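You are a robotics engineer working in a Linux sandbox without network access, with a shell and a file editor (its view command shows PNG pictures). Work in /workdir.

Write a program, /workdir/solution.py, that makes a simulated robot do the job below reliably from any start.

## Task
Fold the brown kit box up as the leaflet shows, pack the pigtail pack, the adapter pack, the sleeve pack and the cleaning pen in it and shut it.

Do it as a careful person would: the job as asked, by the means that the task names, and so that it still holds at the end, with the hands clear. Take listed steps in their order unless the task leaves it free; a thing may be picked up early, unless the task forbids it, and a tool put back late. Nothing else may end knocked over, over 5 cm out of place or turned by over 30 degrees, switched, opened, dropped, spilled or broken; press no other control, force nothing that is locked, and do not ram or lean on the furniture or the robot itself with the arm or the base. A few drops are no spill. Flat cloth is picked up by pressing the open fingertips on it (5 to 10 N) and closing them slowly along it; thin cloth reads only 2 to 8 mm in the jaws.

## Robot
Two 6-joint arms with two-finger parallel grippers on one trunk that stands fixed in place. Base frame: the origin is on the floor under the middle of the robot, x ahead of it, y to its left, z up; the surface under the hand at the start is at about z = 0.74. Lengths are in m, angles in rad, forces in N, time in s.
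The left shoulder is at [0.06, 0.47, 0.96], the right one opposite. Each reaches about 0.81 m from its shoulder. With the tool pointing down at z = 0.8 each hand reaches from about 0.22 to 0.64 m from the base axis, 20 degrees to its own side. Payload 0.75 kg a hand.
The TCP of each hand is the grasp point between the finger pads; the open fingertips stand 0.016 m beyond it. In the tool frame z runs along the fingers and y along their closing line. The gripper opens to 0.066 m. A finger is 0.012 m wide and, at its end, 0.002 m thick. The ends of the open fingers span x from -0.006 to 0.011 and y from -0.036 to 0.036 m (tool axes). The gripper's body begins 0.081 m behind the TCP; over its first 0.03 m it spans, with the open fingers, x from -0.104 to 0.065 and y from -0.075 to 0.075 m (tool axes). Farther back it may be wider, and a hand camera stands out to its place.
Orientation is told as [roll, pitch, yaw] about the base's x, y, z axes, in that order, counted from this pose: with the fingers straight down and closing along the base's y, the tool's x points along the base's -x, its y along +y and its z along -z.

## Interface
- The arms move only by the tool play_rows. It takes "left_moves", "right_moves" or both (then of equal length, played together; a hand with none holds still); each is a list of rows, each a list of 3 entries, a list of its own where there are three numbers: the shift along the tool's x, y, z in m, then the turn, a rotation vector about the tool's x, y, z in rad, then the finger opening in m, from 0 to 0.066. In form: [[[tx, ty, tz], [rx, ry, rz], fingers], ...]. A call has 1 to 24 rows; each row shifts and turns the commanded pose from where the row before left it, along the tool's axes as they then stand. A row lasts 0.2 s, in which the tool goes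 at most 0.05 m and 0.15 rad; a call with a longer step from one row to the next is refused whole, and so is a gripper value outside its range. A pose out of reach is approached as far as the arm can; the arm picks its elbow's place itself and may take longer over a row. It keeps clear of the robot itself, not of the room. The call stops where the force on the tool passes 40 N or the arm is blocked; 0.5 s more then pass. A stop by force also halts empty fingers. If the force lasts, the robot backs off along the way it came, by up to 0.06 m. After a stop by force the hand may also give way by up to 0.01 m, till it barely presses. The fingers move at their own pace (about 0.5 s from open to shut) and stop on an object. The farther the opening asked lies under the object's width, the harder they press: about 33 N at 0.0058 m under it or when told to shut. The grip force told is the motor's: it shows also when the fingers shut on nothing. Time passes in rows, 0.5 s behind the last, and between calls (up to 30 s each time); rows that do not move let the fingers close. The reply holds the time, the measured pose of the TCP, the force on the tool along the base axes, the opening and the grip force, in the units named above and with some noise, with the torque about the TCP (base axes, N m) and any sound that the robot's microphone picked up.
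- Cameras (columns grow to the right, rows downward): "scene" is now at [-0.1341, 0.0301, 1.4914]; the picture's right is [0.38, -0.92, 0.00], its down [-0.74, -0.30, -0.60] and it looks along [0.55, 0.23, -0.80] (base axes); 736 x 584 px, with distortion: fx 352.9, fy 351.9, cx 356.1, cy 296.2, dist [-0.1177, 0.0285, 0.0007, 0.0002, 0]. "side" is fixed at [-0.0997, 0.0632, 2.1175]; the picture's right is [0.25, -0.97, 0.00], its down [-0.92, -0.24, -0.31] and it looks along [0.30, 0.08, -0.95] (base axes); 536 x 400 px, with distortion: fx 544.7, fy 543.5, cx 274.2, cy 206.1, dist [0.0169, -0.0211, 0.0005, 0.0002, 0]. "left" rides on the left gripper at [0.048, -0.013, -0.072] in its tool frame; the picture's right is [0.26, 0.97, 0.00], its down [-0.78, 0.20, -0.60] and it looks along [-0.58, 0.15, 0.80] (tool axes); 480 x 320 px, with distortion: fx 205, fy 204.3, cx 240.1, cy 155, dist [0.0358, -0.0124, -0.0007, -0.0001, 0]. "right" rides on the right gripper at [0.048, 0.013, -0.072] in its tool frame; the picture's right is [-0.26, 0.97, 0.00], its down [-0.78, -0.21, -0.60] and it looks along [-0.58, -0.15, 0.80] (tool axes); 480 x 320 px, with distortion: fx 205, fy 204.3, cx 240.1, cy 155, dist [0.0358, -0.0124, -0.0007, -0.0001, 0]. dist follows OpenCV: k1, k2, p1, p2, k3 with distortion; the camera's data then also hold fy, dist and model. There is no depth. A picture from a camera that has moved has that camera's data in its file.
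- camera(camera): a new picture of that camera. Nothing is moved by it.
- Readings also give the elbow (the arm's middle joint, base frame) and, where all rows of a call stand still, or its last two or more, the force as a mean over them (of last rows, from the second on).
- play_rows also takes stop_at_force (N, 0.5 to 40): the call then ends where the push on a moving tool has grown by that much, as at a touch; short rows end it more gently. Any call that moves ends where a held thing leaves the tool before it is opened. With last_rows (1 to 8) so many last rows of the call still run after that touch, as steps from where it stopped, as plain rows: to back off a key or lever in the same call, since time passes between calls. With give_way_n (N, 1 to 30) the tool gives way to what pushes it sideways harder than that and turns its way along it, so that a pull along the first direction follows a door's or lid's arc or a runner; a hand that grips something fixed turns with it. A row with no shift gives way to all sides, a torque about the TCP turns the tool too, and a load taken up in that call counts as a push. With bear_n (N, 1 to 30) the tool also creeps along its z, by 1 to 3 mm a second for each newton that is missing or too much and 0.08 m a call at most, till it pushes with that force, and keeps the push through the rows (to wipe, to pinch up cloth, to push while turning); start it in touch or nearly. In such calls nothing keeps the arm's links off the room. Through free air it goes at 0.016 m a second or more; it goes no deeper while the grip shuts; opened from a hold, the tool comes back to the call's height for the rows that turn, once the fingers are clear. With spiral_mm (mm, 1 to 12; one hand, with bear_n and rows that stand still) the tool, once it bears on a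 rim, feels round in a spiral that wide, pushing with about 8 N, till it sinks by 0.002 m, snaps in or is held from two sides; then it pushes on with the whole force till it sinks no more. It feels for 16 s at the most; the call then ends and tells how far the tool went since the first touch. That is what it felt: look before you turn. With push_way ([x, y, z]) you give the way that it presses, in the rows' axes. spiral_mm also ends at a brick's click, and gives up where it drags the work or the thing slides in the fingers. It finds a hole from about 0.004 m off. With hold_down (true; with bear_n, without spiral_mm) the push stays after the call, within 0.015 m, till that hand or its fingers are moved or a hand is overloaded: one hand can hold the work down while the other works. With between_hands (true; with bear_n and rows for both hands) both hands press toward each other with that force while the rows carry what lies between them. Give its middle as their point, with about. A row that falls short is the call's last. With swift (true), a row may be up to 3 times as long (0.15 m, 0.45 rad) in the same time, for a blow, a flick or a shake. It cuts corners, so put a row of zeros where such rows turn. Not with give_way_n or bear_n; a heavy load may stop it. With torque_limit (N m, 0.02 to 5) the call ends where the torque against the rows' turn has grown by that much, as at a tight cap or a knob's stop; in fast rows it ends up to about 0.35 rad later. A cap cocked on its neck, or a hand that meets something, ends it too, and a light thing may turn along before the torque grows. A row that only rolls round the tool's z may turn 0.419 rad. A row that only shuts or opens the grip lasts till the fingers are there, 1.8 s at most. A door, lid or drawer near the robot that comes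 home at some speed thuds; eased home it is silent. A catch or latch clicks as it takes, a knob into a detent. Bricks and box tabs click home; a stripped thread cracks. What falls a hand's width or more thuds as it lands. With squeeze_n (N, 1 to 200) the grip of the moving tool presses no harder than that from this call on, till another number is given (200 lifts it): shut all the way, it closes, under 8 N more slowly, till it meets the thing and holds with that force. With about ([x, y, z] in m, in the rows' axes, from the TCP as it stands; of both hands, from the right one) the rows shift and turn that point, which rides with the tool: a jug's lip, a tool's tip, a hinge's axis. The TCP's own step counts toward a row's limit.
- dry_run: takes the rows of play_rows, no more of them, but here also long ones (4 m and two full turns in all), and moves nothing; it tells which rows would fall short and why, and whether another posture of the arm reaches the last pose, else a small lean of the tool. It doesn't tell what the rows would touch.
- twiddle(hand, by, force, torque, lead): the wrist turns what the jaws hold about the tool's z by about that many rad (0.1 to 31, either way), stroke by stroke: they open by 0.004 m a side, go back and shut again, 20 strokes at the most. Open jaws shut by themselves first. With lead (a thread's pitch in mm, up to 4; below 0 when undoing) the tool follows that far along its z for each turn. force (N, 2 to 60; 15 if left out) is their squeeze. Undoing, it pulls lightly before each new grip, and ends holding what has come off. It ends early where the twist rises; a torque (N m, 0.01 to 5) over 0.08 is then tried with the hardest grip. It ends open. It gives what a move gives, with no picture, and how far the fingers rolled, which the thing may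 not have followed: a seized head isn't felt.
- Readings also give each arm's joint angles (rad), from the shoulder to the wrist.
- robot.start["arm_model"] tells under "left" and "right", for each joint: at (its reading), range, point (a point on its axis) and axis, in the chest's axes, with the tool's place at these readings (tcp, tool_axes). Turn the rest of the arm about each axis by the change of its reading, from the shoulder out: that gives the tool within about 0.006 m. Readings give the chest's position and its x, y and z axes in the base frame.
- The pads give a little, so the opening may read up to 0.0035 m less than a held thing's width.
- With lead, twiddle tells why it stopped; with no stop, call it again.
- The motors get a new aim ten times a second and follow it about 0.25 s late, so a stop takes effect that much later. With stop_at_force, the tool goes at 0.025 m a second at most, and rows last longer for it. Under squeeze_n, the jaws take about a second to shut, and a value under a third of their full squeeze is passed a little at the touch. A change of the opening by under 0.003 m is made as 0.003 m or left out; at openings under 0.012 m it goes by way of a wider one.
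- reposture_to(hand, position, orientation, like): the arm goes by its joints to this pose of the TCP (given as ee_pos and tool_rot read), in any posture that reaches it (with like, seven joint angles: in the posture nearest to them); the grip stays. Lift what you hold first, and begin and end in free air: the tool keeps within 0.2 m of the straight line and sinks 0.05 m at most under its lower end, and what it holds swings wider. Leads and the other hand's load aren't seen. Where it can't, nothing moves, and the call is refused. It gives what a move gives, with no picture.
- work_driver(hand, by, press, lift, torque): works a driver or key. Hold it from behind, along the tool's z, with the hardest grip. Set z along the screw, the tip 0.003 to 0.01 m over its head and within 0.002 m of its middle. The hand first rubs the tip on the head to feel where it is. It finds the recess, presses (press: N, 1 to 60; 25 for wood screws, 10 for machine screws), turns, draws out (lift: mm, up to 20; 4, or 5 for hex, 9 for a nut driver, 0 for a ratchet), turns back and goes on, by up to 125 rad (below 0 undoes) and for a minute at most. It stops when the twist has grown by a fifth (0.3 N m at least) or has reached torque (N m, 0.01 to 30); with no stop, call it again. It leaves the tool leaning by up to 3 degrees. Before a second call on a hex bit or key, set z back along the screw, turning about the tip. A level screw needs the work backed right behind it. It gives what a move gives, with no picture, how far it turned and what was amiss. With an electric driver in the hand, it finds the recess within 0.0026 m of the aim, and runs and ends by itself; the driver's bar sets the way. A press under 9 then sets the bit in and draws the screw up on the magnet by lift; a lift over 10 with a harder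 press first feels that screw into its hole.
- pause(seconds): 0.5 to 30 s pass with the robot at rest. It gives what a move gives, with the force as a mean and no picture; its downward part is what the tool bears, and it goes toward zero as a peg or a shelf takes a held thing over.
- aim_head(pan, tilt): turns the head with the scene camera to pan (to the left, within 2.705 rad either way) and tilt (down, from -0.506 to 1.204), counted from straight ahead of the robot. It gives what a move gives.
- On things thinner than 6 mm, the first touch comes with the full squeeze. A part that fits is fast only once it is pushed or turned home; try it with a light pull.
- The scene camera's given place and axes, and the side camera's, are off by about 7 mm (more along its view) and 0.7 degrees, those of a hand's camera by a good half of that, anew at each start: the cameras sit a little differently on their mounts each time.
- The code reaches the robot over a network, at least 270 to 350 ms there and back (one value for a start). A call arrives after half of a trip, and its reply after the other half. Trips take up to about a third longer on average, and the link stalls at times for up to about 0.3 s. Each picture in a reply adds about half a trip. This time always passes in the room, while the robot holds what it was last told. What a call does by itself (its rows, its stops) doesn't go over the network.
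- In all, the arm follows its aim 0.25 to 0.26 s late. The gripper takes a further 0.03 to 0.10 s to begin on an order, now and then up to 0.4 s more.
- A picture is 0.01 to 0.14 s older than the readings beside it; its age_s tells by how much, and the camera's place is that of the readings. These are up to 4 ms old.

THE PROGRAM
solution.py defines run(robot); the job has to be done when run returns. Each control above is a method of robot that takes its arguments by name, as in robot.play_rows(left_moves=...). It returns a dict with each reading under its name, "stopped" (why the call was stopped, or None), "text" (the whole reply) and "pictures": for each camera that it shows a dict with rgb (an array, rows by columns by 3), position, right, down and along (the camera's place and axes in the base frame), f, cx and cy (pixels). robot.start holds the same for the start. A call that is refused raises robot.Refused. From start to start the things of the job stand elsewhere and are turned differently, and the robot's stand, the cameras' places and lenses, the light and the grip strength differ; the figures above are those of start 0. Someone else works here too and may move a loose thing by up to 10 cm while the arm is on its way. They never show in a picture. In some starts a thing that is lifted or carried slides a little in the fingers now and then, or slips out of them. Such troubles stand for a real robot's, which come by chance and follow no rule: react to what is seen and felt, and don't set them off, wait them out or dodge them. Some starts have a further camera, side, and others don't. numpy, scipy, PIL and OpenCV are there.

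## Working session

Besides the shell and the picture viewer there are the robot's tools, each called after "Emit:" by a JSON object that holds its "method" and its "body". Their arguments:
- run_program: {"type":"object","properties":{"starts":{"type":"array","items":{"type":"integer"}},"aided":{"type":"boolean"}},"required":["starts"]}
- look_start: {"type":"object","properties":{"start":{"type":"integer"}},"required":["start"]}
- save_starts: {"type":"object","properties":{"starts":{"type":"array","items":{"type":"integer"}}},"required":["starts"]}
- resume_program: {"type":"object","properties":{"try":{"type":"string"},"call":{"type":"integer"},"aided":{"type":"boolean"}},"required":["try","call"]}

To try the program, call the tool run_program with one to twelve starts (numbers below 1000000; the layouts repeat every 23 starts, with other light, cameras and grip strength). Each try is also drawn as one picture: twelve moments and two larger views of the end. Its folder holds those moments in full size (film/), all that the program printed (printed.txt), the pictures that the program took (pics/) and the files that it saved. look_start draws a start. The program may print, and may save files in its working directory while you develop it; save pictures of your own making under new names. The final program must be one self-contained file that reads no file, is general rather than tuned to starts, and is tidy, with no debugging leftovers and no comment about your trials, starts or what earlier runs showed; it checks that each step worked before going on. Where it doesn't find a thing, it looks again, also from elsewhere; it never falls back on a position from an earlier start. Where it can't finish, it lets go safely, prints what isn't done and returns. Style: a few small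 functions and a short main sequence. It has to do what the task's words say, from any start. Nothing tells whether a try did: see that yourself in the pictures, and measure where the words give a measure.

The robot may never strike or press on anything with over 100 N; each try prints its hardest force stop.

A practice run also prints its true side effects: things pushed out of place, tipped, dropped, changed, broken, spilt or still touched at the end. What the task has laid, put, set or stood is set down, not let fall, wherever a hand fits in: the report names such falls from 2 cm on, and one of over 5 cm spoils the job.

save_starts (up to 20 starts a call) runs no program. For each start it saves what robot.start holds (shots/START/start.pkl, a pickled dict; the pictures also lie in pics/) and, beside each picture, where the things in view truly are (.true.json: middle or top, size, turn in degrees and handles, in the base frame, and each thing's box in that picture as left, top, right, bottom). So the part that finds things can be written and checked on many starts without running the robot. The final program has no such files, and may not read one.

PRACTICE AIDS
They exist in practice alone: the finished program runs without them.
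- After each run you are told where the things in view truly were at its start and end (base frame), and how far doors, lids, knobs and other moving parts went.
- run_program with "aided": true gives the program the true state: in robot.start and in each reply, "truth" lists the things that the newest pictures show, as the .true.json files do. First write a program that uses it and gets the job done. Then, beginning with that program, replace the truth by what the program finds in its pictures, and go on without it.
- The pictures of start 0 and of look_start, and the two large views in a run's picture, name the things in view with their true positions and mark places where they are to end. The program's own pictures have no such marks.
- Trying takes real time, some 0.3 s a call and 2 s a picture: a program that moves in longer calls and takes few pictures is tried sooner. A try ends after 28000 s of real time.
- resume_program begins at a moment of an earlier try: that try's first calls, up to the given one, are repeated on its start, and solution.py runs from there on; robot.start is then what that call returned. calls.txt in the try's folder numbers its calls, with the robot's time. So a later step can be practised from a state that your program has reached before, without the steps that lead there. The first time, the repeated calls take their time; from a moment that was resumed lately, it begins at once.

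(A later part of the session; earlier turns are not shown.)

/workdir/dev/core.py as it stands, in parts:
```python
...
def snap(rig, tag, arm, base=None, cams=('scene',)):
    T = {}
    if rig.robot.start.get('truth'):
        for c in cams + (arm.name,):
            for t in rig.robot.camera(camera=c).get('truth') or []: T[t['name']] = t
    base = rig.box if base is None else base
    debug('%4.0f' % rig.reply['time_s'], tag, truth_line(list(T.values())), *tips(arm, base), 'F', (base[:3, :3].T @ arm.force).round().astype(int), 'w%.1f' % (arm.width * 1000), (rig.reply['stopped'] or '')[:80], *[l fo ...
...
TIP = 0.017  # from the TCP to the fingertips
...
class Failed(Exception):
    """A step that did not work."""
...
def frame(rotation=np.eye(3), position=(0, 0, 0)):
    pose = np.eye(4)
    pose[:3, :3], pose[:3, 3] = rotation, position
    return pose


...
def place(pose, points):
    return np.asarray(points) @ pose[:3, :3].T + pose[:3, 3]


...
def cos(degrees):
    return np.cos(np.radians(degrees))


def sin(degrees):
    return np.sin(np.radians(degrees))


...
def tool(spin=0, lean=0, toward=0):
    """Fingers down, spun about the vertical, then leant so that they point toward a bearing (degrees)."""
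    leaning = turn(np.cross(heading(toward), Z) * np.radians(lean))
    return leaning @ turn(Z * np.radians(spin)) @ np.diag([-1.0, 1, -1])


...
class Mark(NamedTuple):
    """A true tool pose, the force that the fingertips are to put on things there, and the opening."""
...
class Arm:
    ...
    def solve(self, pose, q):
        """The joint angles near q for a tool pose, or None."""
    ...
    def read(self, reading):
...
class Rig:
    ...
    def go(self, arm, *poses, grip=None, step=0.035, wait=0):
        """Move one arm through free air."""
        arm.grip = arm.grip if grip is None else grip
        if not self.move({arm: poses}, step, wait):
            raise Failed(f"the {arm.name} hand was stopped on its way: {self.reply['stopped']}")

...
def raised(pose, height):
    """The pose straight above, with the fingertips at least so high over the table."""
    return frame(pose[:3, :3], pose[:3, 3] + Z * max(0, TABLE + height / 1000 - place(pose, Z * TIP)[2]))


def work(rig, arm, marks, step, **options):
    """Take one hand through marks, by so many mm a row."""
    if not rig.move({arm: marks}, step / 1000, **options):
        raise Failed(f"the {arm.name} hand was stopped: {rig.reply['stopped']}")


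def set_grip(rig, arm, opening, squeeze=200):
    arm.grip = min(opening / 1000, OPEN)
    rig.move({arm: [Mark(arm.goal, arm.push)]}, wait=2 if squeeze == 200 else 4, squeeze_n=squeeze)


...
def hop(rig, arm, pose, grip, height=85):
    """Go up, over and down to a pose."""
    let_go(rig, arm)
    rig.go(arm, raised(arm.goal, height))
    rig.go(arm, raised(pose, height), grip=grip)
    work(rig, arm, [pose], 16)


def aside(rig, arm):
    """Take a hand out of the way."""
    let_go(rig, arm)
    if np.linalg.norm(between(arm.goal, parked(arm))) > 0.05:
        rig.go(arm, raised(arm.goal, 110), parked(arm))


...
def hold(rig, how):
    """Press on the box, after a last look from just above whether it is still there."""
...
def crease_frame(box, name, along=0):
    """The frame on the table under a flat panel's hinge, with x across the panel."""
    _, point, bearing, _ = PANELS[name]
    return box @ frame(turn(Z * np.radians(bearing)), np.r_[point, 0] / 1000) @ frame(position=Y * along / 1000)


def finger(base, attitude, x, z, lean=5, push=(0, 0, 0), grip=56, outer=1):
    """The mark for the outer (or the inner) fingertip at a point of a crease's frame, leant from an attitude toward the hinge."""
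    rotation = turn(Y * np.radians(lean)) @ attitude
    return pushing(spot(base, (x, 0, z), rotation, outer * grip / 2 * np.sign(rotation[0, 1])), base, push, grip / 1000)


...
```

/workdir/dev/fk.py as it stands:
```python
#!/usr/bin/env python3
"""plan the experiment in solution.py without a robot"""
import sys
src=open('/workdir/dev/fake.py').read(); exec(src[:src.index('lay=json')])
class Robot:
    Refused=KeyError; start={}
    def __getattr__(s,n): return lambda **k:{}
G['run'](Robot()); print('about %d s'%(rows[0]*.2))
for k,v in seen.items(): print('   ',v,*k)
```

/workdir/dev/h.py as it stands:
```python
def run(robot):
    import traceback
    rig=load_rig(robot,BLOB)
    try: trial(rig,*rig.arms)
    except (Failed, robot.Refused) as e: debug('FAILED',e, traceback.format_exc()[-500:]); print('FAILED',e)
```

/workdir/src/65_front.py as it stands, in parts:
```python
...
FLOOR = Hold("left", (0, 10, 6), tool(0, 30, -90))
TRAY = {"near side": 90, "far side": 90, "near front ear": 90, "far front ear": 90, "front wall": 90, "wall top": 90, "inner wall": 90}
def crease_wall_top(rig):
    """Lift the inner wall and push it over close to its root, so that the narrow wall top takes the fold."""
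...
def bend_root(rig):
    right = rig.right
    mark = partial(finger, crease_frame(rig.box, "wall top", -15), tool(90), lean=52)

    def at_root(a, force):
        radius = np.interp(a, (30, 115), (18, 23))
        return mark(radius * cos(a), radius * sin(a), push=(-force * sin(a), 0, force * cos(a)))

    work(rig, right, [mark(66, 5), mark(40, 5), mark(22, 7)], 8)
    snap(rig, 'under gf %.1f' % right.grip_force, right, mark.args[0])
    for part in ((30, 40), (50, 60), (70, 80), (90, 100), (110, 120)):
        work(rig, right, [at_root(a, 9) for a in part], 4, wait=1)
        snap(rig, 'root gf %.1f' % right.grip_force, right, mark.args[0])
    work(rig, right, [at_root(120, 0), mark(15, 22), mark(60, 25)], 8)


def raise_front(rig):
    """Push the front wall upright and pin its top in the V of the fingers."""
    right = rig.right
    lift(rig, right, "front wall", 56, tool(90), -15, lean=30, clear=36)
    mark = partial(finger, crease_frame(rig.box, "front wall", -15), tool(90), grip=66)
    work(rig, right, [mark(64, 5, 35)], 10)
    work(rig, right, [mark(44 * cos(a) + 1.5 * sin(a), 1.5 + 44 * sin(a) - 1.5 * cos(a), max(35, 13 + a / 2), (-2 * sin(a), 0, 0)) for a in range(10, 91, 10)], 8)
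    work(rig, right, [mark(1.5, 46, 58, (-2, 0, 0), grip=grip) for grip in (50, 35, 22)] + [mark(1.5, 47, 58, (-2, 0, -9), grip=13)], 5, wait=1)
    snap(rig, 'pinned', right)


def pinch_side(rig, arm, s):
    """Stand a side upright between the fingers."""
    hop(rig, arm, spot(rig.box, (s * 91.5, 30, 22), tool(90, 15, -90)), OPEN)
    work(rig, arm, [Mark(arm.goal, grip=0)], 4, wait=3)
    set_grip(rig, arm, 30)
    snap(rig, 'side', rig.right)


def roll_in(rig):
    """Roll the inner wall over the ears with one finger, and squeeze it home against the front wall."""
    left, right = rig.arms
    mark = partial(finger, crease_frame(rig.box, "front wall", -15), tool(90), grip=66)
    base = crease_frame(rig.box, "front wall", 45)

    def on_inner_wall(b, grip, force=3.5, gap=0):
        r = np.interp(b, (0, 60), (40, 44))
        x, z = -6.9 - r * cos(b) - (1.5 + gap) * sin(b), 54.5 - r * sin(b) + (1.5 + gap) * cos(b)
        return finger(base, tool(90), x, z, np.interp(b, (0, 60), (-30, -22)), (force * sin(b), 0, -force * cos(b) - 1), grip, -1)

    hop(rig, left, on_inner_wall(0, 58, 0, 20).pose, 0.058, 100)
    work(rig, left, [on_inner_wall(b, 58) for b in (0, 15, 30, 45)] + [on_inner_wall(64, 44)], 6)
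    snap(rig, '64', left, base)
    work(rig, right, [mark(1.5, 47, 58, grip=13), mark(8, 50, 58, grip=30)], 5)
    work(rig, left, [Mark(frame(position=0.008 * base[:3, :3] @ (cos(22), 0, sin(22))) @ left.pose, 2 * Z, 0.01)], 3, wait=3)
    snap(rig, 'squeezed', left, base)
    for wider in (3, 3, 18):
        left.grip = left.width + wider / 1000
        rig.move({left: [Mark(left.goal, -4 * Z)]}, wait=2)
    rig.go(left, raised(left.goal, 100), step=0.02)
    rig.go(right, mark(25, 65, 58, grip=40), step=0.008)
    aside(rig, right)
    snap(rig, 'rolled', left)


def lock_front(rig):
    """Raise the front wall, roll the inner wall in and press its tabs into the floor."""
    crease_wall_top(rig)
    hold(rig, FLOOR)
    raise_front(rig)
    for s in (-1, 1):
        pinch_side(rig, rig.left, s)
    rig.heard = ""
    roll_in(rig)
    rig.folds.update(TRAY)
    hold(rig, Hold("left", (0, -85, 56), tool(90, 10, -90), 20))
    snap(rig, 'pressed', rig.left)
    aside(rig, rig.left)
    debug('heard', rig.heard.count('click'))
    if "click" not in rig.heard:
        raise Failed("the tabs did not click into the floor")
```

View /workdir/dev/a.png

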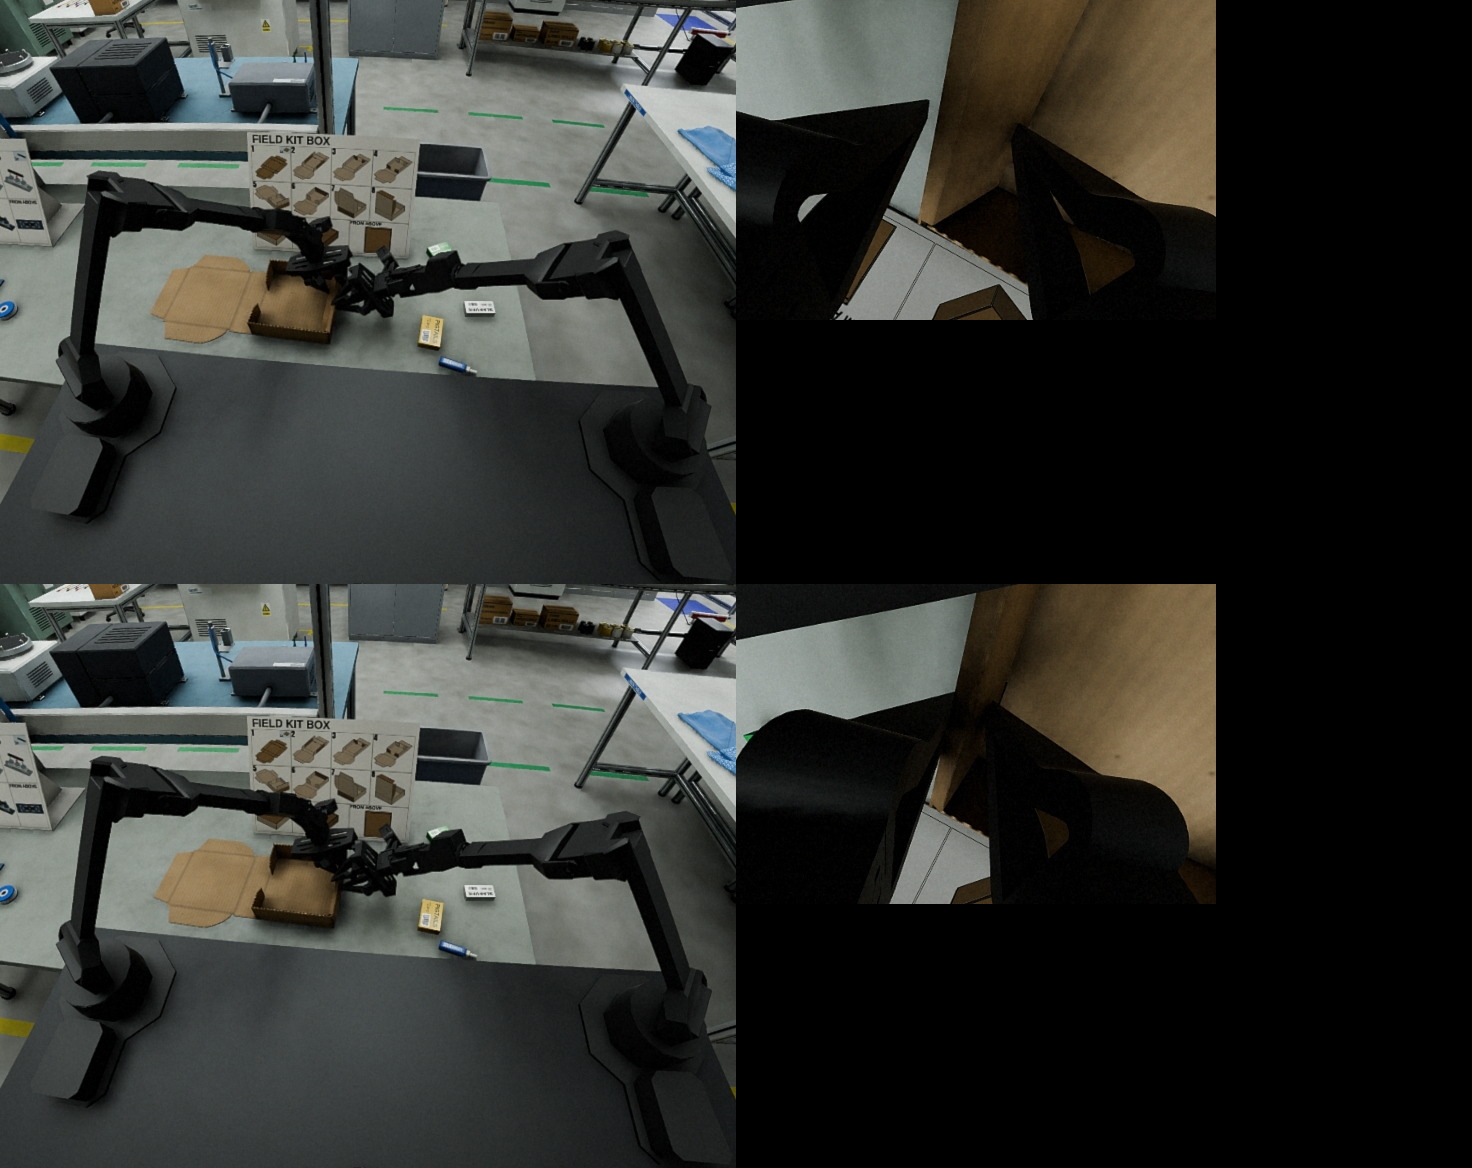

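```bash
cd /workdir; for r in 056 057 058; do echo "## $r"; cat runs/${r}*/printed.txt | cut -c1-260 | tail -32; done
```

```text
## 056
 365 edge box [0.353, 0.122, 0.741] yaw 3.0 | IW=9 WT=57 FW=5 LFe=61 RFe=64 Rs=66 Ls=68 [50.3 -3.8  2.7] [ 4.  -4.3 29.1] F [ 6. -1. -0.] w53.3 
 369 lifted True box [0.353, 0.122, 0.741] yaw 3.0 | IW=7 WT=45 FW=49 LFe=66 RFe=67 Rs=64 Ls=63 [34.3 -3.3 31.9] [-3.5 -4.2 53.8] F [ 3.  4. -5.] w43.7 
 380 pinned box [0.353, 0.122, 0.741] yaw 3.0 | WT=52 FW=89 IW=5 LFe=109 RFe=109 Rs=65 Ls=64 [-0.6 -0.4 46.6] [-9.1 -0.5 59.7] F [ 0.  1. 14.] w15.6 
 393 side box [0.353, 0.122, 0.741] yaw 3.0 | WT=61 Ls=86 FW=88 IW=5 LFe=90 RFe=112 Rs=67 [ 0.1 -0.6 45.6] [-8.3 -0.6 58.7] F [ 1.  0. 14.] w15.6 
 402 side box [0.353, 0.123, 0.741] yaw 3.0 | WT=83 Rs=88 FW=86 IW=7 LFe=89 RFe=89 Ls=88 [ 1.3 -0.5 42.5] [-7.  -0.5 55.2] F [ 1.  0. 12.] w15.1 
 411 30 box [0.354, 0.121, 0.742] yaw 2.0 tilt 1 | WT=91 FW=87 IW=35 RFe=89 LFe=89 Rs=90 Ls=90 BW=-1 [10.8 -4.9 58. ] [-40.   -4.8  34.6] F [-8. -6.  5.] w55.9 
 413 62 box [0.356, 0.119, 0.743] yaw 1.0 tilt 1 | WT=96 RFe=90 FW=89 IW=60 LFe=90 Rs=90 Ls=90 BW=-1 [19.  -5.1 36. ] [-22.2  -4.8  20.9] F [-9. -5.  5.] w43.9 
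 416 home box [0.359, 0.116, 0.741] yaw 0.0 | WT=89 RFe=90 FW=90 IW=72 LFe=90 Rs=89 Ls=89 [11.7 -2.1 30. ] [-14.   -1.3  21. ] F [-18. -12.  20.] w27.3 
 419 ease box [0.359, 0.115, 0.741] yaw 0.0 | WT=87 RFe=90 FW=90 IW=74 LFe=90 Rs=89 Ls=89 [12.1 -2.  29.9] [-13.4  -1.2  21.1] F [-9. -6.  2.] w27.0 
 422 ease box [0.361, 0.114, 0.741] yaw 1.0 | WT=86 RFe=90 FW=90 IW=76 LFe=90 Rs=89 Ls=89 [13.6  0.2 30.7] [-11.6   0.9  21.7] F [-3. -2.  0.] w26.8 
 424 ease box [0.361, 0.114, 0.741] yaw 1.0 | WT=87 RFe=90 FW=90 IW=75 LFe=90 Rs=89 Ls=89 [14.2  0.5 31.2] [-11.7   0.9  21.8] F [-10.  -5.  -2.] w27.6 
 426 ease box [0.361, 0.114, 0.742] yaw 1.0 | WT=91 RFe=90 FW=90 IW=66 LFe=90 Rs=89 Ls=89 [21.7  2.4 34.6] [-15.6   2.7  21. ] F [-3. -2. -1.] w39.8 
 434 left gone box [0.361, 0.114, 0.742] yaw 1.0 | WT=91 FW=90 IW=43 LFe=90 RFe=90 Ls=89 Rs=89 [  6.5 -51.3  40.2] [ -2.3 -51.1  53.4] F [ 2.  1. 12.] w15.9 
 437 free box [0.362, 0.134, 0.742] yaw 0.0 | IW=41 WT=54 FW=51 LFe=73 RFe=73 Ls=72 Rs=72 [ 15.4 -53.2  61.5] [ -5.7 -53.4  95.2] F [-6.  6. -5.] w39.8 
 442 end box [0.362, 0.134, 0.742] yaw 0.0 | Ls=72 Rs=72 IW=41 [-112.2 -501.9  322.3] [-141.7 -443.1  322.6] F [-0.  0. -4.] w65.8 
saved rolled at time 442.2
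## 057
 365 edge box [0.352, 0.122, 0.741] yaw 3.0 | IW=9 WT=57 FW=5 LFe=61 RFe=64 Rs=66 Ls=68 [50.6 -3.7  3.1] [ 4.5 -4.2 29.2] F [ 9. -4. -0.] w53.0 
 369 lifted True box [0.353, 0.122, 0.741] yaw 3.0 | IW=7 WT=48 FW=48 LFe=66 RFe=66 Rs=65 Ls=64 [36.2 -3.6 31.1] [-3.  -4.3 53.6] F [ 5.  1. -5.] w45.2 
 380 pinned box [0.353, 0.122, 0.741] yaw 3.0 | WT=53 FW=90 IW=5 LFe=110 RFe=110 Rs=66 Ls=65 [-1.  -0.6 46.6] [-9.3 -0.7 59.5] F [ 0.  2. 15.] w15.3 
 393 side box [0.353, 0.123, 0.741] yaw 3.0 | WT=60 Ls=87 FW=88 IW=4 LFe=90 RFe=113 Rs=67 [-0.3 -0.9 45.9] [-8.5 -0.9 58.6] F [ 1. -1. 14.] w15.1 
 401 side box [0.353, 0.123, 0.741] yaw 3.0 | WT=78 Rs=88 FW=87 IW=6 LFe=89 RFe=89 Ls=88 [ 0.8 -0.9 43.1] [-7.2 -0.9 55.4] F [ 1.  1. 13.] w14.6 
saved pinned at time 401.1
 411 64 box [0.355, 0.119, 0.742] yaw 1.0 | WT=97 RFe=90 FW=89 IW=62 LFe=90 Rs=90 Ls=90 [19.2 -5.3 33.6] [-22.   -4.6  16.8] F [-9. -5.  4.] w44.5 
 414 right off box [0.356, 0.112, 0.742] yaw 0.0 | WT=96 RFe=90 IW=56 FW=89 LFe=90 Rs=90 Ls=90 [20.6 -7.3 32. ] [-20.3  -6.4  15.4] F [-6. -4.  3.] w44.2 
 418 squeezed box [0.355, 0.11, 0.743] yaw 1.0 tilt 1 | WT=73 RFe=90 IW=107 FW=90 LFe=90 Rs=88 Ls=88 BW=1 [16.5 -5.6 33.7] [ 2.1 -5.1 27.8] F [-6. -4.  5.] w15.6 
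 421 lifted box [0.359, 0.105, 0.748] yaw 2.0 tilt 4 | WT=73 RFe=90 FW=90 IW=107 LFe=90 Rs=88 Ls=88 BW=4 [19.4 -1.1 42.8] [ 5.8 -0.8 37.1] F [ 2.  3. -2.] w14.8 
 424 pressed box [0.352, 0.112, 0.742] yaw -1.0 | WT=75 RFe=90 IW=105 FW=90 LFe=90 Rs=89 Ls=89 [ 17.2 -12.5  31.4] [  2.5 -11.6  25.6] F [ 2.  0. 16.] w15.9 
 426 ease box [0.354, 0.112, 0.742] yaw 0.0 | WT=78 RFe=90 IW=103 FW=90 LFe=90 Rs=89 Ls=89 [ 16.9 -10.8  31.3] [  0.8 -10.3  24.9] F [ 1.  2. -2.] w17.4 
 429 ease box [0.354, 0.112, 0.742] yaw 0.0 | WT=78 RFe=90 IW=101 FW=90 LFe=90 Rs=89 Ls=89 [19.  -9.2 32.4] [ 0.2 -8.6 24.8] F [ 5.  3. -3.] w20.3 
 431 ease box [0.354, 0.112, 0.742] yaw 0.0 | WT=78 RFe=90 IW=101 FW=90 LFe=90 Rs=89 Ls=89 [20.6 -9.1 34.1] [-1.1 -8.4 25.2] F [ 3.  2. -2.] w23.4 
 434 ease box [0.354, 0.112, 0.742] yaw 0.0 | WT=78 RFe=90 IW=101 FW=90 LFe=90 Rs=89 Ls=89 [27.  -8.5 37. ] [-8.4 -7.2 22.7] F [ 3.  3. -4.] w38.2 
 441 left gone box [0.354, 0.112, 0.742] yaw 0.0 | WT=78 FW=90 IW=101 LFe=90 RFe=90 Ls=89 Rs=89 [  9.3 -58.   55.4] [ -6.6 -58.2  81. ] F [-0.  1. -2.] w30.2 
 448 end box [0.354, 0.112, 0.742] yaw 0.0 | Ls=89 Rs=89 [-114.3 -502.8  323. ] [-143.9 -443.8  323.3] F [-0. -0. -4.] w66.0 
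saved rolled at time 448.5
## 058
located [0.3571 0.111  0.74  ] -0.5 {} 343
  448 truth box [0.354, 0.112, 0.742] yaw 0.0 tilt 0 | LBe=92 RBe=92 Ls=89 Rs=89 
 455 over box [0.354, 0.112, 0.742] yaw 0.0 | WT=78 IW=101 FW=90 LFe=90 RFe=90 Ls=89 Rs=89 [ -1.8 -86.   67.9] [ -1.8 -86.   67.9] F [ 1. -1.  2.] w0.0 
 458 6 box [0.354, 0.112, 0.741] yaw 0.0 | WT=81 IW=98 FW=90 LFe=90 RFe=90 Ls=89 Rs=89 [ -2.4 -84.3  56.3] [ -2.4 -84.3  56.3] F [-2.  4.  9.] w0.0  heard: click, click
    ['heard: click, click']
 460 12 box [0.354, 0.112, 0.741] yaw 0.0 | WT=84 IW=96 FW=90 LFe=90 RFe=90 Ls=89 Rs=89 [ -2.3 -83.9  56.3] [ -2.3 -83.9  56.3] F [ 0. -1. 14.] w0.0 
    []
 463 18 box [0.354, 0.112, 0.741] yaw 0.0 | WT=89 IW=90 FW=90 LFe=90 RFe=90 Ls=89 Rs=89 [ -2.3 -83.   55.3] [ -2.3 -83.   55.3] F [ 2. -2. 18.] w0.0 
    []
 465 25 box [0.354, 0.112, 0.741] yaw 0.0 | WT=92 IW=87 FW=90 LFe=90 RFe=90 Ls=90 Rs=90 [ -2.  -82.7  54.9] [ -2.  -82.7  54.9] F [ 6. -9. 29.] w0.0 
    []
 470 off box [0.354, 0.112, 0.742] yaw 0.0 | WT=93 IW=86 FW=90 LFe=90 RFe=90 Ls=90 Rs=90 [ -1.5 -86.8  69.9] [ -1.5 -86.8  69.9] F [ 1. -1. -5.] w0.0 
    []
located [0.356  0.1113 0.74  ] -0.8 {} 342
  475 truth box [0.354, 0.112, 0.742] yaw 0.0 tilt 0 | LBe=92 RBe=92 Ls=90 Rs=90 
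saved tray at time 474.6
```

```bash
cd /workdir; python3 - <<'E'
import re
s=open('src/65_front.py').read()
a=s.index("    work(rig, right, [mark(1.5, 47, 58, grip=13), mark(8, 50, 58, grip=30)], 5)")
b=s.index("def lock_front")
s=s[:a]+'''    for force in (14, 20, 24):
        work(rig, right, [mark(1.5, 47, 58, grip=13), mark(7, 50, 58, grip=26)], 5)
        work(rig, left, [Mark(left.pose, -2 * Z, 0.01)], 3, wait=3)
        snap(rig, 'squeezed', left, base)
        moved = place(np.linalg.solve(base, left.pose), Z * TIP)[0] + 0.001
        rig.box = rig.box @ frame(position=-moved * Y)
        base = crease_frame(rig.box, "front wall", 45)
        mark = partial(finger, crease_frame(rig.box, "front wall", -15), tool(90), grip=66)
        work(rig, left, [Mark(left.pose, -4 * Z, left.width - 0.001)], 3, wait=1)
        snap(rig, 'eased %.1f gf %.1f' % (moved * 1000, left.grip_force), left, base)
        work(rig, right, [mark(1.5, 47, 58, (-3, 0, 0), grip=20), mark(1.5, 47, 58, (-3, 0, -force), grip=13)], 5, wait=2)
        snap(rig, 'pressed', right, base)
        if "click" in rig.heard:
            break
    set_grip(rig, left, 36)
    rig.go(left, raised(left.goal, 100), step=0.02)
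    snap(rig, 'left off', right, base)
    rig.go(right, mark(1.5, 47, 58, grip=13), mark(25, 65, 58, grip=40), step=0.008)
    aside(rig, right)
    snap(rig, 'rolled', left)


'''+s[b:]
s=s.replace("""    for part in ((30, 40), (50, 60), (70, 80), (90, 100), (110, 120)):
        work(rig, right, [at_root(a, 9) for a in part], 4, wait=1)
        snap(rig, 'root gf %.1f' % right.grip_force, right, mark.args[0])
    work(rig, right, [at_root(120, 0), mark(15, 22), mark(60, 25)], 8)""","""    work(rig, right, [at_root(a, 9) for a in range(30, 101, 10)], 4, wait=1)
    snap(rig, 'root gf %.1f' % right.grip_force, right, mark.args[0])
    work(rig, right, [at_root(100, 0), mark(15, 22), mark(60, 25)], 8)""")
open('src/65_front.py','w').write(s)
E
cat > dev/e46.py <<'E'
def trial(rig,L,R):
    rig.heard = ""
    roll_in(rig)
E
./mk.py dev/e46.py 087 458.5; python3 dev/fk.py | tail -3
```

```text
087_start12 ['253 458.5 s play_rows']
about 26 s
```

Emit:
{"method": "resume_program", "body": {"try": "087_start12", "call": 253, "aided": true}}

```text
start 12: the program ran to its end; ended at 507 s after 34 calls; force stops 0; side effects: none; picture: runs/088_start12/film.png
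truly, at the start (base frame, m): brown kit box middle [0.375, 0.16, 0.741], turned 11.0 degrees; pigtail pack middle [0.317, -0.119, 0.75], turned 172.0 degrees; brown kit box inside top [0.375, 0.162, 0.743], turned 11.0 degrees; adapter pack middle [0.568, -0.152, 0.751], turned 118.0 degrees; sleeve pack middle [0.394, -0.238, 0.749], turned 94.0 degrees; cleaning pen middle [0.237, -0.176, 0.749], turned -106.0 degrees; brown kit box left side middle [0.259, 0.137, 0.741], turned to 0.0 degrees (shut 90.0, open 0.0); brown kit box left front ear middle [0.282, 0.021, 0.741], turned to -0.0 degrees (shut 90.0, open 0.0); brown kit box inner wall middle [0.41, -0.014, 0.741], turned to -0.0 degrees (shut 90.0, open 0.0); brown kit box front wall middle [0.398, 0.044, 0.741], turned to -0.0 degrees (shut 90.0, open 0.0); brown kit box wall top middle [0.404, 0.015, 0.741], turned to -0.0 degrees (shut 90.0, open 0.0); brown kit box left back ear middle [0.236, 0.252, 0.741], turned to 0.0 degrees (shut 90.0, open 0.0); brown kit box back wall middle [0.352, 0.276, 0.741], turned to -0.0 degrees (shut 90.0, open 0.0); brown kit box right side middle [0.491, 0.183, 0.741], turned to 0.0 degrees (shut 90.0, open 0.0); brown kit box right front ear middle [0.514, 0.068, 0.741], turned to -0.0 degrees (shut 90.0, open 0.0); brown kit box right back ear middle [0.468, 0.298, 0.741], turned to 0.0 degrees (shut 90.0, open 0.0)
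truly, at the end (base frame, m): brown kit box middle [0.369, 0.188, 0.742], turned -4.0 degrees; pigtail pack middle [0.317, -0.119, 0.75], turned 172.0 degrees; brown kit box inside top [0.369, 0.19, 0.743], turned -4.0 degrees; adapter pack middle [0.568, -0.152, 0.751], turned 118.0 degrees; sleeve pack middle [0.394, -0.238, 0.749], turned 94.0 degrees; cleaning pen middle [0.237, -0.176, 0.749], turned -106.0 degrees; brown kit box wall top middle [0.363, 0.1, 0.795], turned to 90.0 degrees (shut 90.0, open 0.0); brown kit box right front ear middle [0.426, 0.096, 0.768], turned to 89.6 degrees (shut 90.0, open 0.0); brown kit box inner wall middle [0.364, 0.104, 0.768], turned to 89.3 degrees (shut 90.0, open 0.0); brown kit box front wall middle [0.363, 0.096, 0.768], turned to 89.5 degrees (shut 90.0, open 0.0); brown kit box right side middle [0.461, 0.182, 0.768], turned to 89.2 degrees (shut 90.0, open 0.0); brown kit box left front ear middle [0.301, 0.104, 0.768], turned to 89.6 degrees (shut 90.0, open 0.0); brown kit box left side middle [0.278, 0.194, 0.768], turned to 89.2 degrees (shut 90.0, open 0.0); brown kit box right back ear middle [0.437, 0.27, 0.768], turned to 94.3 degrees (shut 90.0, open 0.0); brown kit box left back ear middle [0.313, 0.279, 0.768], turned to 92.2 degrees (shut 90.0, open 0.0); leaflet middle [0.638, 0.142, 0.873], turned -90.0 degrees
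truly, parts that move: brown kit box left side turns from 90 (shut) to 0 (open) degrees: 0 at the start, 0 to 89.4 on the way, 89.2 at the end; brown kit box left front ear turns from 90 (shut) to 0 (open) degrees: -0 at the start, -0 to 110 on the way, 89.6 at the end; brown kit box inner wall turns from 90 (shut) to 0 (open) degrees: -0 at the start, -0 to 110.6 on the way, 89.3 at the end; brown kit box front wall turns from 90 (shut) to 0 (open) degrees: -0 at the start, -0.1 to 90.9 on the way, 89.5 at the end; brown kit box wall top turns from 90 (shut) to 0 (open) degrees: -0 at the start, -0 to 94 on the way, 90 at the end; brown kit box left back ear turns from 90 (shut) to 0 (open) degrees: 0 at the start, 0 to 92.6 on the way, 92.2 at the end; brown kit box back wall turns from 90 (shut) to 0 (open) degrees: -0 at the start, -1.1 to 0.2 on the way, -0.1 at the end; brown kit box right side turns from 90 (shut) to 0 (open) degrees: 0 at the start, 0 to 89.4 on the way, 89.2 at the end
```

```bash
cd /workdir; dev/l 088
```

```text
## 088_start12
 468 64 [0.368 0.194 -3 tilt 1] WT=93 RFe=90 FW=89 IW=66 LFe=90 Rs=89 Ls=89 RBe=95 LBe=92 [21 -4 35] [-19  -3  18] F [-7 -5  6] w43.7 
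 474 squeezed [0.368 0.191 -4] WT=69 IW=111 [14 -6 30] [-1 -6 24] F [ 1 -1  6] w16.5 
 476 eased 7.8 gf 9.8 [0.368 0.191 -4] [ 7 -6 31] [-9 -6 24] F [-6 -5  6] w17.2 
 480 pressed [0.368 0.191 -4] WT=78 IW=103 [ -2 -69  42] [-11 -69  56] F [-2  1 17] w15.7 
 485 squeezed [0.368 0.190 -4] [ 7 -6 31] [-8 -5 24] F [-2 -2  5] w16.5 
 488 eased 0.5 gf 10.4 [0.368 0.191 -4] [ 7 -6 30] [-9 -6 24] F [-5 -5  5] w17.2 
 493 pressed [0.368 0.190 -4] WT=80 IW=100 [ -3 -70  42] [-12 -70  55] F [-4  1 22] w16.4  heard: click, click
 497 left off [0.368 0.190 -4] WT=90 IW=90 [ -3 -70  41] [-11 -70  55] F [-5  1 21] w16.1 
 505 rolled [0.369 0.188 -4] [  40 -110  115] [ 42 -76 100] F [ 4 -3 -3] w36.3 
```

```bash
cd /workdir; python3 - <<'E'
s=open('src/65_front.py').read()
a=s.index("def roll_in")
s=s[:a]+'''def roll_in(rig):
    """Roll the inner wall over the ears with one finger."""
    base = crease_frame(rig.box, "front wall", 45)

    def on_inner_wall(b, grip, force=3.5, gap=0):
        r = np.interp(b, (0, 60), (40, 44))
        x, z = -6.9 - r * cos(b) - (1.5 + gap) * sin(b), 54.5 - r * sin(b) + (1.5 + gap) * cos(b)
        return finger(base, tool(90), x, z, np.interp(b, (0, 60), (-30, -22)), (force * sin(b), 0, -force * cos(b) - 1), grip, -1)

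    hop(rig, rig.left, on_inner_wall(0, 58, 0, 20).pose, 0.058, 100)
    work(rig, rig.left, [on_inner_wall(b, 58) for b in (0, 15, 30, 45)] + [on_inner_wall(64, 44)], 6)
    snap(rig, '64', rig.left, base)


def click_in(rig):
    """Squeeze the double wall shut with the left hand and press its top with the right, till the tabs click into the floor."""
    left, right = rig.arms
    rig.heard = ""
    for force in (20, 24, 24):
        work(rig, right, [pin(rig), pin(rig, 7, 50, 26)], 5)
        work(rig, left, [Mark(left.pose, -2 * Z, 0.01)], 3, wait=3)
        moved = place(np.linalg.solve(rig.box, left.pose), Z * TIP)[1] + 0.0905
        rig.box = rig.box @ frame(position=moved * Y)
        work(rig, left, [Mark(left.pose, -4 * Z, left.width)], 3, wait=1)
        snap(rig, 'eased %.1f gf %.1f' % (moved * 1000, left.grip_force), left)
        work(rig, right, [pin(rig, grip=20, push=(-3, 0, 0)), pin(rig, push=(-3, 0, -force))], 5, wait=2)
        snap(rig, 'pressed', right)
        if "click" in rig.heard:
            break
    set_grip(rig, left, 36)
    rig.go(left, raised(left.goal, 100), step=0.02)
    rig.go(right, pin(rig), pin(rig, 25, 65, 40), step=0.008)
    aside(rig, right)
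    aside(rig, left)
    snap(rig, 'rolled', left)
    return "click" in rig.heard


def lock_front(rig):
    """Raise the front wall, roll the inner wall in and press its tabs into the floor."""
    crease_wall_top(rig)
    hold(rig, FLOOR)
    raise_front(rig)
    for s in (-1, 1):
        pinch_side(rig, rig.left, s)
    roll_in(rig)
    if not click_in(rig):
        raise Failed("the tabs did not click into the floor")
    rig.folds.update(TRAY)
'''
s=s.replace('''def raise_front(rig):''','''def pin(rig, x=1.5, z=47, grip=13, push=(0, 0, 0)):
    """The mark for the right hand with one finger outside the upright front wall and the other over its top."""
    return finger(crease_frame(rig.box, "front wall", -15), tool(90), x, z, 58, push, grip)


def raise_front(rig):''')
s=s.replace("""[mark(1.5, 46, 58, (-2, 0, 0), grip=grip) for grip in (50, 35, 22)] + [mark(1.5, 47, 58, (-2, 0, -9), grip=13)]""","""[pin(rig, 1.5, 46, grip, (-2, 0, 0)) for grip in (50, 35, 22)] + [pin(rig, push=(-2, 0, -9))]""")
open('src/65_front.py','w').write(s)
E
cat src/70_pack.py src/75_close.py src/80_main.py
```

```text
# ---------------------------------------------------------------- packing

SLOTS = {"pigtail pack": (-36, -29), "adapter pack": (-38, 46), "sleeve pack": (40, -30), "cleaning pen": (10, 28)}


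def look_for(rig, arm=None, only=None):
    """Look where the loose items are, or one of them; tells which of them show."""
    view = rig.look(arm)
    found = Plan(view, clutter(rig, view)).find([name for name in ITEMS if name not in rig.packed])
    found = {name: pose for name, pose in found.items() if only in (None, name)}
    rig.items.update(found)
    return found


def find_items(rig):
    """Look for the loose items with the head, and with a hand for those that the head doesn't see."""
    for arm in rig.arms:
        aside(rig, arm)
    rig.items = {}
    look_for(rig)
    for x, y, spin in ((0.27, -0.15, 180), (0.27, -0.28, 150), (0.27, 0, -170), (0.45, -0.1, 0), (0.42, -0.25, 0)):
        if len(rig.items) + len(rig.packed) < len(ITEMS):
            rig.go(rig.right, frame(tool(spin, 15, spin + 180), (x, y, 0.96)), wait=1)
            look_for(rig, rig.right)
    debug('items', {n[:3]: p.round(3) for n, p in rig.items.items()})


def plan_carry(rig, name, targets):
    """The best way to take an item to one of some poses: the arm, the opening, the grasp on the item and the pose at the end."""
    item, ways = on_table(*rig.items[name]), []
    for arm, target, spin, lean, tilt, along, gap in product(rig.arms, targets, (0, 180), (20, -20, 0, 27, -27), (0, 9, -9), (0, 0.015, -0.015), (0.02, 0.01)):
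        grip = min(ITEMS[name][1] / 1000 + gap, OPEN)
        grasp = tip_at((along, 0, 0.006), tool(spin, lean))
        tilted = hinge(X, Z * 0.006, np.radians(tilt)) @ grasp
        fingers = place(item, [(along + x, s * (grip / 2 + 0.01), 0) for s in (-1, 1) for x in (-0.008, 0.008)])
        margin = min(room(rig, arm, np.array([item @ tilted, target @ grasp]), grip).min(), off_items(rig, fingers, name).min() + 0.006)
        if margin > 0:
            cost = abs(between(item, target)[2]) / 1000 - min(margin, 0.01) + abs(tilt) / 3000 + abs(along) / 5 + abs(lean) / 30000 - gap / 5 + 0.002 * (arm is rig.left)
            ways.append((cost, arm, grip, tilted, target @ grasp))
    for _, arm, grip, grasp, end in sorted(ways, key=lambda way: way[0]):
        postures = [arm.posture(pose) for pose in (item @ grasp, end)]
        if all(q is not None and abs(q[5]) < 2.7 for q in postures):
            return arm, grip, grasp, end
    return None


def backed(pose, distance):
    return pose @ frame(position=-distance * Z)


def holds(arm, name):
    return -0.006 < arm.width - ITEMS[name][1] / 1000 < 0.004


def release(rig, arm, grip):
    set_grip(rig, arm, 1000 * grip)
    rig.go(arm, backed(arm.goal, 0.025), raised(backed(arm.goal, 0.025), 90), step=0.02)


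def pick(rig, name, targets):
    """Grip an item after a close look; gives the arm and the pose in which it sets the item on a target, or None."""
    for _ in range(3):
        way, before = plan_carry(rig, name, targets), rig.items[name]
        if way is None:
            return None
        arm, grip, grasp, end = way
        aside(rig, other(rig, arm))
        hop(rig, arm, backed(on_table(*before) @ grasp, 0.075), grip, 110)
        if not look_for(rig, arm, name):
            return None
        moved = between(on_table(*before), on_table(*rig.items[name]))
        rig.items[name][2] = before[2] + (moved[2] + np.pi / 2) % np.pi - np.pi / 2
        if np.linalg.norm(moved[3:]) < 0.015 and abs(rig.items[name][2] - before[2]) < 0.25:
            start = on_table(*rig.items[name]) @ grasp
            if rig.move({arm: [backed(start, 0.03), start]}, 0.015, wait=1):
                snap(rig, 'at item', arm, on_table(*rig.items[name]))
                set_grip(rig, arm, 0, 12)
                snap(rig, 'gripped', arm, on_table(*rig.items[name]))
                if holds(arm, name):
                    return arm, end
            return release(rig, arm, grip)


def carry(rig, name, targets):
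    """Pick an item up and set it down at one of some poses. Tells whether it got there."""
    picked = pick(rig, name, targets)
    if picked is None:
        return False
    (arm, end), start = picked, picked[0].goal
    done = rig.move({arm: [raised(start, 85), raised(end, 85)]}, 0.025) and holds(arm, name)
    if not done and holds(arm, name):
        rig.move({arm: [raised(start, 85), raised(start, 25), start]}, 0.012, wait=1)
    done = done and rig.move({arm: [raised(end, 25), end]}, 0.012, wait=1) and holds(arm, name)
    snap(rig, 'put', arm)
    release(rig, arm, ITEMS[name][1] / 1000 + 0.008)
    return done


def slots(rig, name):
    return [rig.box @ frame(turn(Z * yaw), np.r_[SLOTS[name], 3] / 1000) for yaw in (np.pi / 2, -np.pi / 2)]


def draw_nearer(rig, name):
    """Press on an item that no grasp reaches and draw it a little toward where the hands reach well."""
    top = np.r_[rig.items[name][:2], TABLE + ITEMS[name][2] / 1000 + 0.002]
    ends = [top + 0.05 * heading(bearing) for bearing in range(0, 360, 15)]
    end = min(ends, key=lambda end: np.linalg.norm(end[:2] - (0.38, -0.13)) - min(off_items(rig, end, name), 0.04) / 2)
    arm = rig.right if reaching(rig, rig.right, (top, end)) is not None else rig.left
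    rotation = reaching(rig, arm, (top, end))
    if rotation is None:
        raise Failed(f"the {name} is out of reach")
    aside(rig, other(rig, arm))
    hop(rig, arm, tip_at(top + 0.015 * Z, rotation), 0)
    press(rig, arm, tip_at(top, rotation), 7)
    lead = 7 * (0.4 * unit(end - top) - Z)
    rig.move({arm: [Mark(tip_at(top, rotation), lead), Mark(tip_at(end, rotation), lead)]}, 0.008, wait=1)
    snap(rig, 'drawn', arm)
    aside(rig, arm)


def move_item(rig, name, targets):
    """Bring an item to one of some poses, or else nearer. Tells whether it got there."""
    if plan_carry(rig, name, targets) is None:
        return draw_nearer(rig, name)
    return carry(rig, name, targets)


def outline(name, poses):
    """Points round an item that lies at each x, y and yaw."""
    half = np.add(ITEMS[name][:2], (40 * (name == "cleaning pen"), 0)) / 2000
    rim = np.array([(x * half[0], y * half[1], 0) for x, y in product((-1, 0, 1), repeat=2)])
    return np.array([place(on_table(*pose), rim) for pose in np.reshape(poses, (-1, 3))])


def off_work(site, points):
    """How far points are from the room that the blank and the hands need at a site."""
    x, y, _ = np.moveaxis(place(np.linalg.inv(site), points), -1, 0)
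    return np.minimum(np.maximum(np.abs(x - 0.025) - 0.19, -0.17 - y), np.maximum(np.abs(x - 0.025) - 0.13, -0.265 - y))


def free_spots(rig, name, site, table):
    """Some poses for an item that are out of the way and on the table, whose known part is given as a polygon."""
    poses = np.array(list(product(np.arange(0.26, 0.56, 0.015), np.arange(-0.3, 0.1, 0.015), np.arange(4) * np.pi / 4)))
    points = outline(name, poses)
    inside = np.array([cv2.pointPolygonTest(table, (x, y), True) for x, y, _ in poses])
    margin = np.min([off_work(site, points).min(1) - 0.005, off_work(rig.box, points).min(1) + 0.05, off_items(rig, points, name).min(1) - 0.02,
                     off_leaflet(rig, points).min(1) - 0.03, inside + 0.035], 0)
    cost = np.linalg.norm(poses[:, :2] - (0.38, -0.13), axis=1) / 20 - np.minimum(margin, 0.012)
    return [on_table(*poses[k]) @ frame(turn(Z * half)) for k in np.argsort(cost)[:4] if margin[k] > -0.005 for half in (0, np.pi)]


def clear_table(rig):
    """Move the items that lie where the blank is to be folded."""
    site = side_station(rig, "far side", 1)
    find_items(rig)
    known = [place(rig.box, RIM), place(rig.leaflet, [(0, -0.2, 0), (0, 0.2, 0)])] + [outline(*item)[0] for item in rig.items.items()]
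    table = cv2.convexHull(np.vstack(known)[:, :2].astype(np.float32))
    for _ in range(8):
        blocking = sorted((off_work(site, outline(name, pose)).min(), name) for name, pose in rig.items.items())
        moves = [(name, spots) for gap, name in blocking if gap < 0 and (spots := free_spots(rig, name, site, table))]
        debug('blocking', [(round(g, 3), n) for g, n in blocking if g < 0], [(n, s[0][:2, 3]) for n, s in moves])
        if not moves:
            break
        move_item(rig, *moves[0])
        find_items(rig)
    aside(rig, rig.right)


def pack(rig):
    """Slide the tray to where the right hand reaches into it, and put the items in, the nearest first."""
    inside = (rig.right, spot(np.eye(4), (0, 46, 9), tool(90, 20, 90)), OPEN)
    bring(rig, station(rig, 0.34, 0.07, inside), LID)
    find_items(rig)
    for _ in range(16):
        if not rig.items:
            break
        locate(rig)
        name = max(rig.items, key=lambda name: rig.items[name][1])
        if move_item(rig, name, slots(rig, name)):
            rig.packed.add(name)
            del rig.items[name]
        else:
            find_items(rig)
    aside(rig, rig.right)
    things(rig)
    if len(rig.packed) < len(ITEMS):
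        raise Failed("not packed: " + ", ".join(set(ITEMS) - rig.packed))


# ---------------------------------------------------------------- the lid

WALL_TOP = Hold("right", (0, -89, 57), tool(0, 35, 90), 15)


def on_lid(x, y=218):
    return Hold("right", (x, y, 6), tool(70, 35, 80))


def fold_flap(rig):
    """Crease the flap only so far that it stays springy: it is what keeps the lid shut."""
    left = rig.left
    site = station(rig, 0.36, -0.11, on_lid(0, 200).on(rig))
    bring(rig, site, LID, WALL_TOP)
    aside(rig, left)
    bring(rig, site, on_lid(0, 200))
    lift(rig, left, "flap", 44.2, tool(-90))
    push_over(rig, left, crease_frame(rig.box, "flap"), 44.2, tool(-90), 115, (25, 45))
    rig.folds["flap"] = 55
    aside(rig, left)
    snap(rig, 'flap', left)


def fold_wings(rig):
    """Fold each wing flat onto the lid, so that it springs back no further than upright."""
    left = rig.left
    for name, s in (("far wing", 1), ("near wing", -1)):
        edge = finger(crease_frame(np.eye(4), name, 10 * s), tool(90 * s), 51, 0).pose
        bring(rig, station(rig, 0.369 - 0.019 * s, -0.11, (left, edge, 0.056), on_lid(-35 * s).on(rig)), on_lid(-35 * s))
        lift(rig, left, name, 43.2, tool(90 * s), 10 * s)
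        push_over(rig, left, crease_frame(rig.box, name, 22 * s), 43.2, tool(90 * s, 30, -90 * s), 178)
        rig.folds[name] = 98
        aside(rig, left)
        snap(rig, name, left)


def on_panel(name, point, back, lid, flap=0):
    """Where a point of the flat blank is when the back wall, the lid and the flap stand at some angles."""
    return 1000 * place(panel_poses(np.eye(4), {"back wall": back, "lid": lid, "flap": flap})[name], np.divide(point, 1000))


def lift_lid(rig):
    """Take the lid by its near wing and raise it with the back wall, so that it stays ajar of the table."""
    left = rig.left

    def on_wing(back, up=0):
        rotation = turn(X * np.radians(back)) @ turn(Y * np.radians(10)) @ tool(-90, np.interp(back, (0, 40), (-15, 20)) - back, 90)
        return spot(np.eye(4), on_panel("lid", (-83.5, 245, 22 + up), back, 0), rotation)

    bring(rig, station(rig, 0.375, -0.11, (left, on_wing(0), 0.04), WALL_TOP.on(rig)), WALL_TOP, LID)
    hop(rig, left, rig.box @ on_wing(0), 0.04, 100)
    set_grip(rig, left, 0, 8)
    snap(rig, 'pinched', left)
    work(rig, left, [rig.box @ on_wing(back) for back in (5, 10, 20, 30, 40, 50, 60, 66, 50, 40, 30, 20)], 12, wait=1)
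    set_grip(rig, left, 30)
    rig.go(left, backed(left.goal, 0.06))
    hop(rig, left, spot(rig.box, (-30, 385, 16), tool(0, 52, -90)), 0, 140)
    rig.folds["back wall"] = 15
    locate(rig, "back wall")
    snap(rig, 'behind', left)


def swing_lid(rig):
    """Get under the lid and push it over the tray, which the other hand holds down till the flap comes near."""
    left, right = rig.arms
    low = tool(0, 44, 90)

    def behind_lid(t, force=1.5, gap=2):
        back = min(0.88 * t, 90)
        point = on_panel("lid", (-35, 289.5, -gap - 24 * np.tan(np.radians(max(0, 60 - t)))), back, t - back)
        rotation = tool(0, np.interp(t, (30, 70, 130, 160), (52, 60, 58, 50)), -90)
        return pushing(spot(rig.box, point, rotation), rig.box, force * np.array([0, -sin(t), cos(t)]))

    let_go(rig, right)
    work(rig, right, [spot(rig.box, (0, -89, 68), low)], 8)
    press(rig, right, spot(rig.box, (0, -89, 58), low), 9)
    work(rig, left, [spot(rig.box, (-30, 305, 16), tool(0, 52, -90))] + [behind_lid(t) for t in (25, 35, 45, *range(60, 141, 10), 147)], 12, wait=1)
    snap(rig, '147', left)
    let_go(rig, right)
    work(rig, right, [spot(rig.box, (0, -110, 76), low), spot(rig.box, (0, -160, 90), low)], 8)
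    work(rig, left, [behind_lid(153), behind_lid(158)], 10, wait=1)
    rig.folds.update({"back wall": 90, "lid": 67})
    locate(rig, "lid")
    snap(rig, '158', left)
    rig.go(right, spot(rig.box, (25, -160, 150), tool(0, 25, 90)), frame(position=(0, -0.01, 0.03)) @ straddle(rig, 68, 55).pose, grip=straddle(rig, 68, 55).grip)
    work(rig, right, [straddle(rig, 69, 55)], 6, wait=1)
    snap(rig, 'on flap', right)
    work(rig, left, [behind_lid(158, 0), behind_lid(158, 0, 25)], 8)


def straddle(rig, lid, flap, down=30):
    """The mark with one finger on the lid and the other on its flap."""
    on_top, in_front = on_panel("lid", (25, 292, -1), 90, lid), on_panel("flap", (25, 318.3 + down, -1), 90, lid, flap)
    _, ahead, up = on_top - in_front
    return Mark(spot(rig.box, (on_top + in_front) / 2, tool(0, np.degrees(np.arctan2(up, ahead)), 90)), grip=np.hypot(ahead, up) / 1000)


def tuck(rig):
    """Bend the flap in behind the front wall and press the lid home, with the other hand behind the back wall."""
    left, right = rig.arms
    rear = tool(90, 35, -90)

    def on_top(lid, lean, grip, force=2):
        return pushing(spot(rig.box, on_panel("lid", (25, 292, -1), 90, lid), tool(0, lean, 90), grip / 2), rig.box, (0, 0, -force), grip / 1000)

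    rig.go(left, frame(position=0.09 * rig.box[:3, 1]) @ left.goal, spot(rig.box, (20, 125, 110), rear), spot(rig.box, (20, 118, 45), rear), grip=0.06)
    work(rig, left, [spot(rig.box, (20, 102, 42), rear)], 6, wait=1)
    snap(rig, 'backed', left)
    for mark in [straddle(rig, *pair) for pair in ((70, 72), (71, 90), (72, 108), (76, 108), (80, 104, 22))]:
        work(rig, right, [mark], 4, wait=1)
    snap(rig, 'in', right)
    for mark in (on_top(81, 25, 42), on_top(84, 10, 42), on_top(87, 0, 40), on_top(90, 0, 36), on_top(90, 0, 36, 8)):
        work(rig, right, [mark], 4, wait=1)
    snap(rig, 'home', right)
    work(rig, right, [right.goal, raised(right.goal, 70)], 5)
    aside(rig, right)
    work(rig, left, [spot(rig.box, (20, 125, 45), rear)], 10)
    aside(rig, left)
    rig.folds.update({"back wall": 90, "lid": 90, "flap": 90})


def shut(rig):
    swing_lid(rig)
    tuck(rig)
    locate(rig, "lid")
    snap(rig, 'shut', rig.left)


# ---------------------------------------------------------------- the job

STEPS = (("finding the blank", survey), ("making room", clear_table), ("raising the sides", raise_sides), ("folding the ears in", fold_ears),
         ("locking the front wall", lock_front), ("packing", pack), ("folding the flap", fold_flap), ("folding the wings", fold_wings),
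         ("raising the lid", lift_lid), ("shutting the box", shut))


def withdraw(rig):
    """Let go and take both hands away."""
    for arm in rig.arms:
        with suppress(Failed, rig.robot.Refused):
            aside(rig, arm)


def run(robot):
    rig = Rig(robot)
    for k, (_, step) in enumerate(STEPS):
        try:
            step(rig)
        except (Failed, robot.Refused) as error:
            withdraw(rig)
            return print(f"Stopped: {error}. Not done: {', '.join(name for name, _ in STEPS[k:])}.")
    print("The box is folded, packed and shut.")
```

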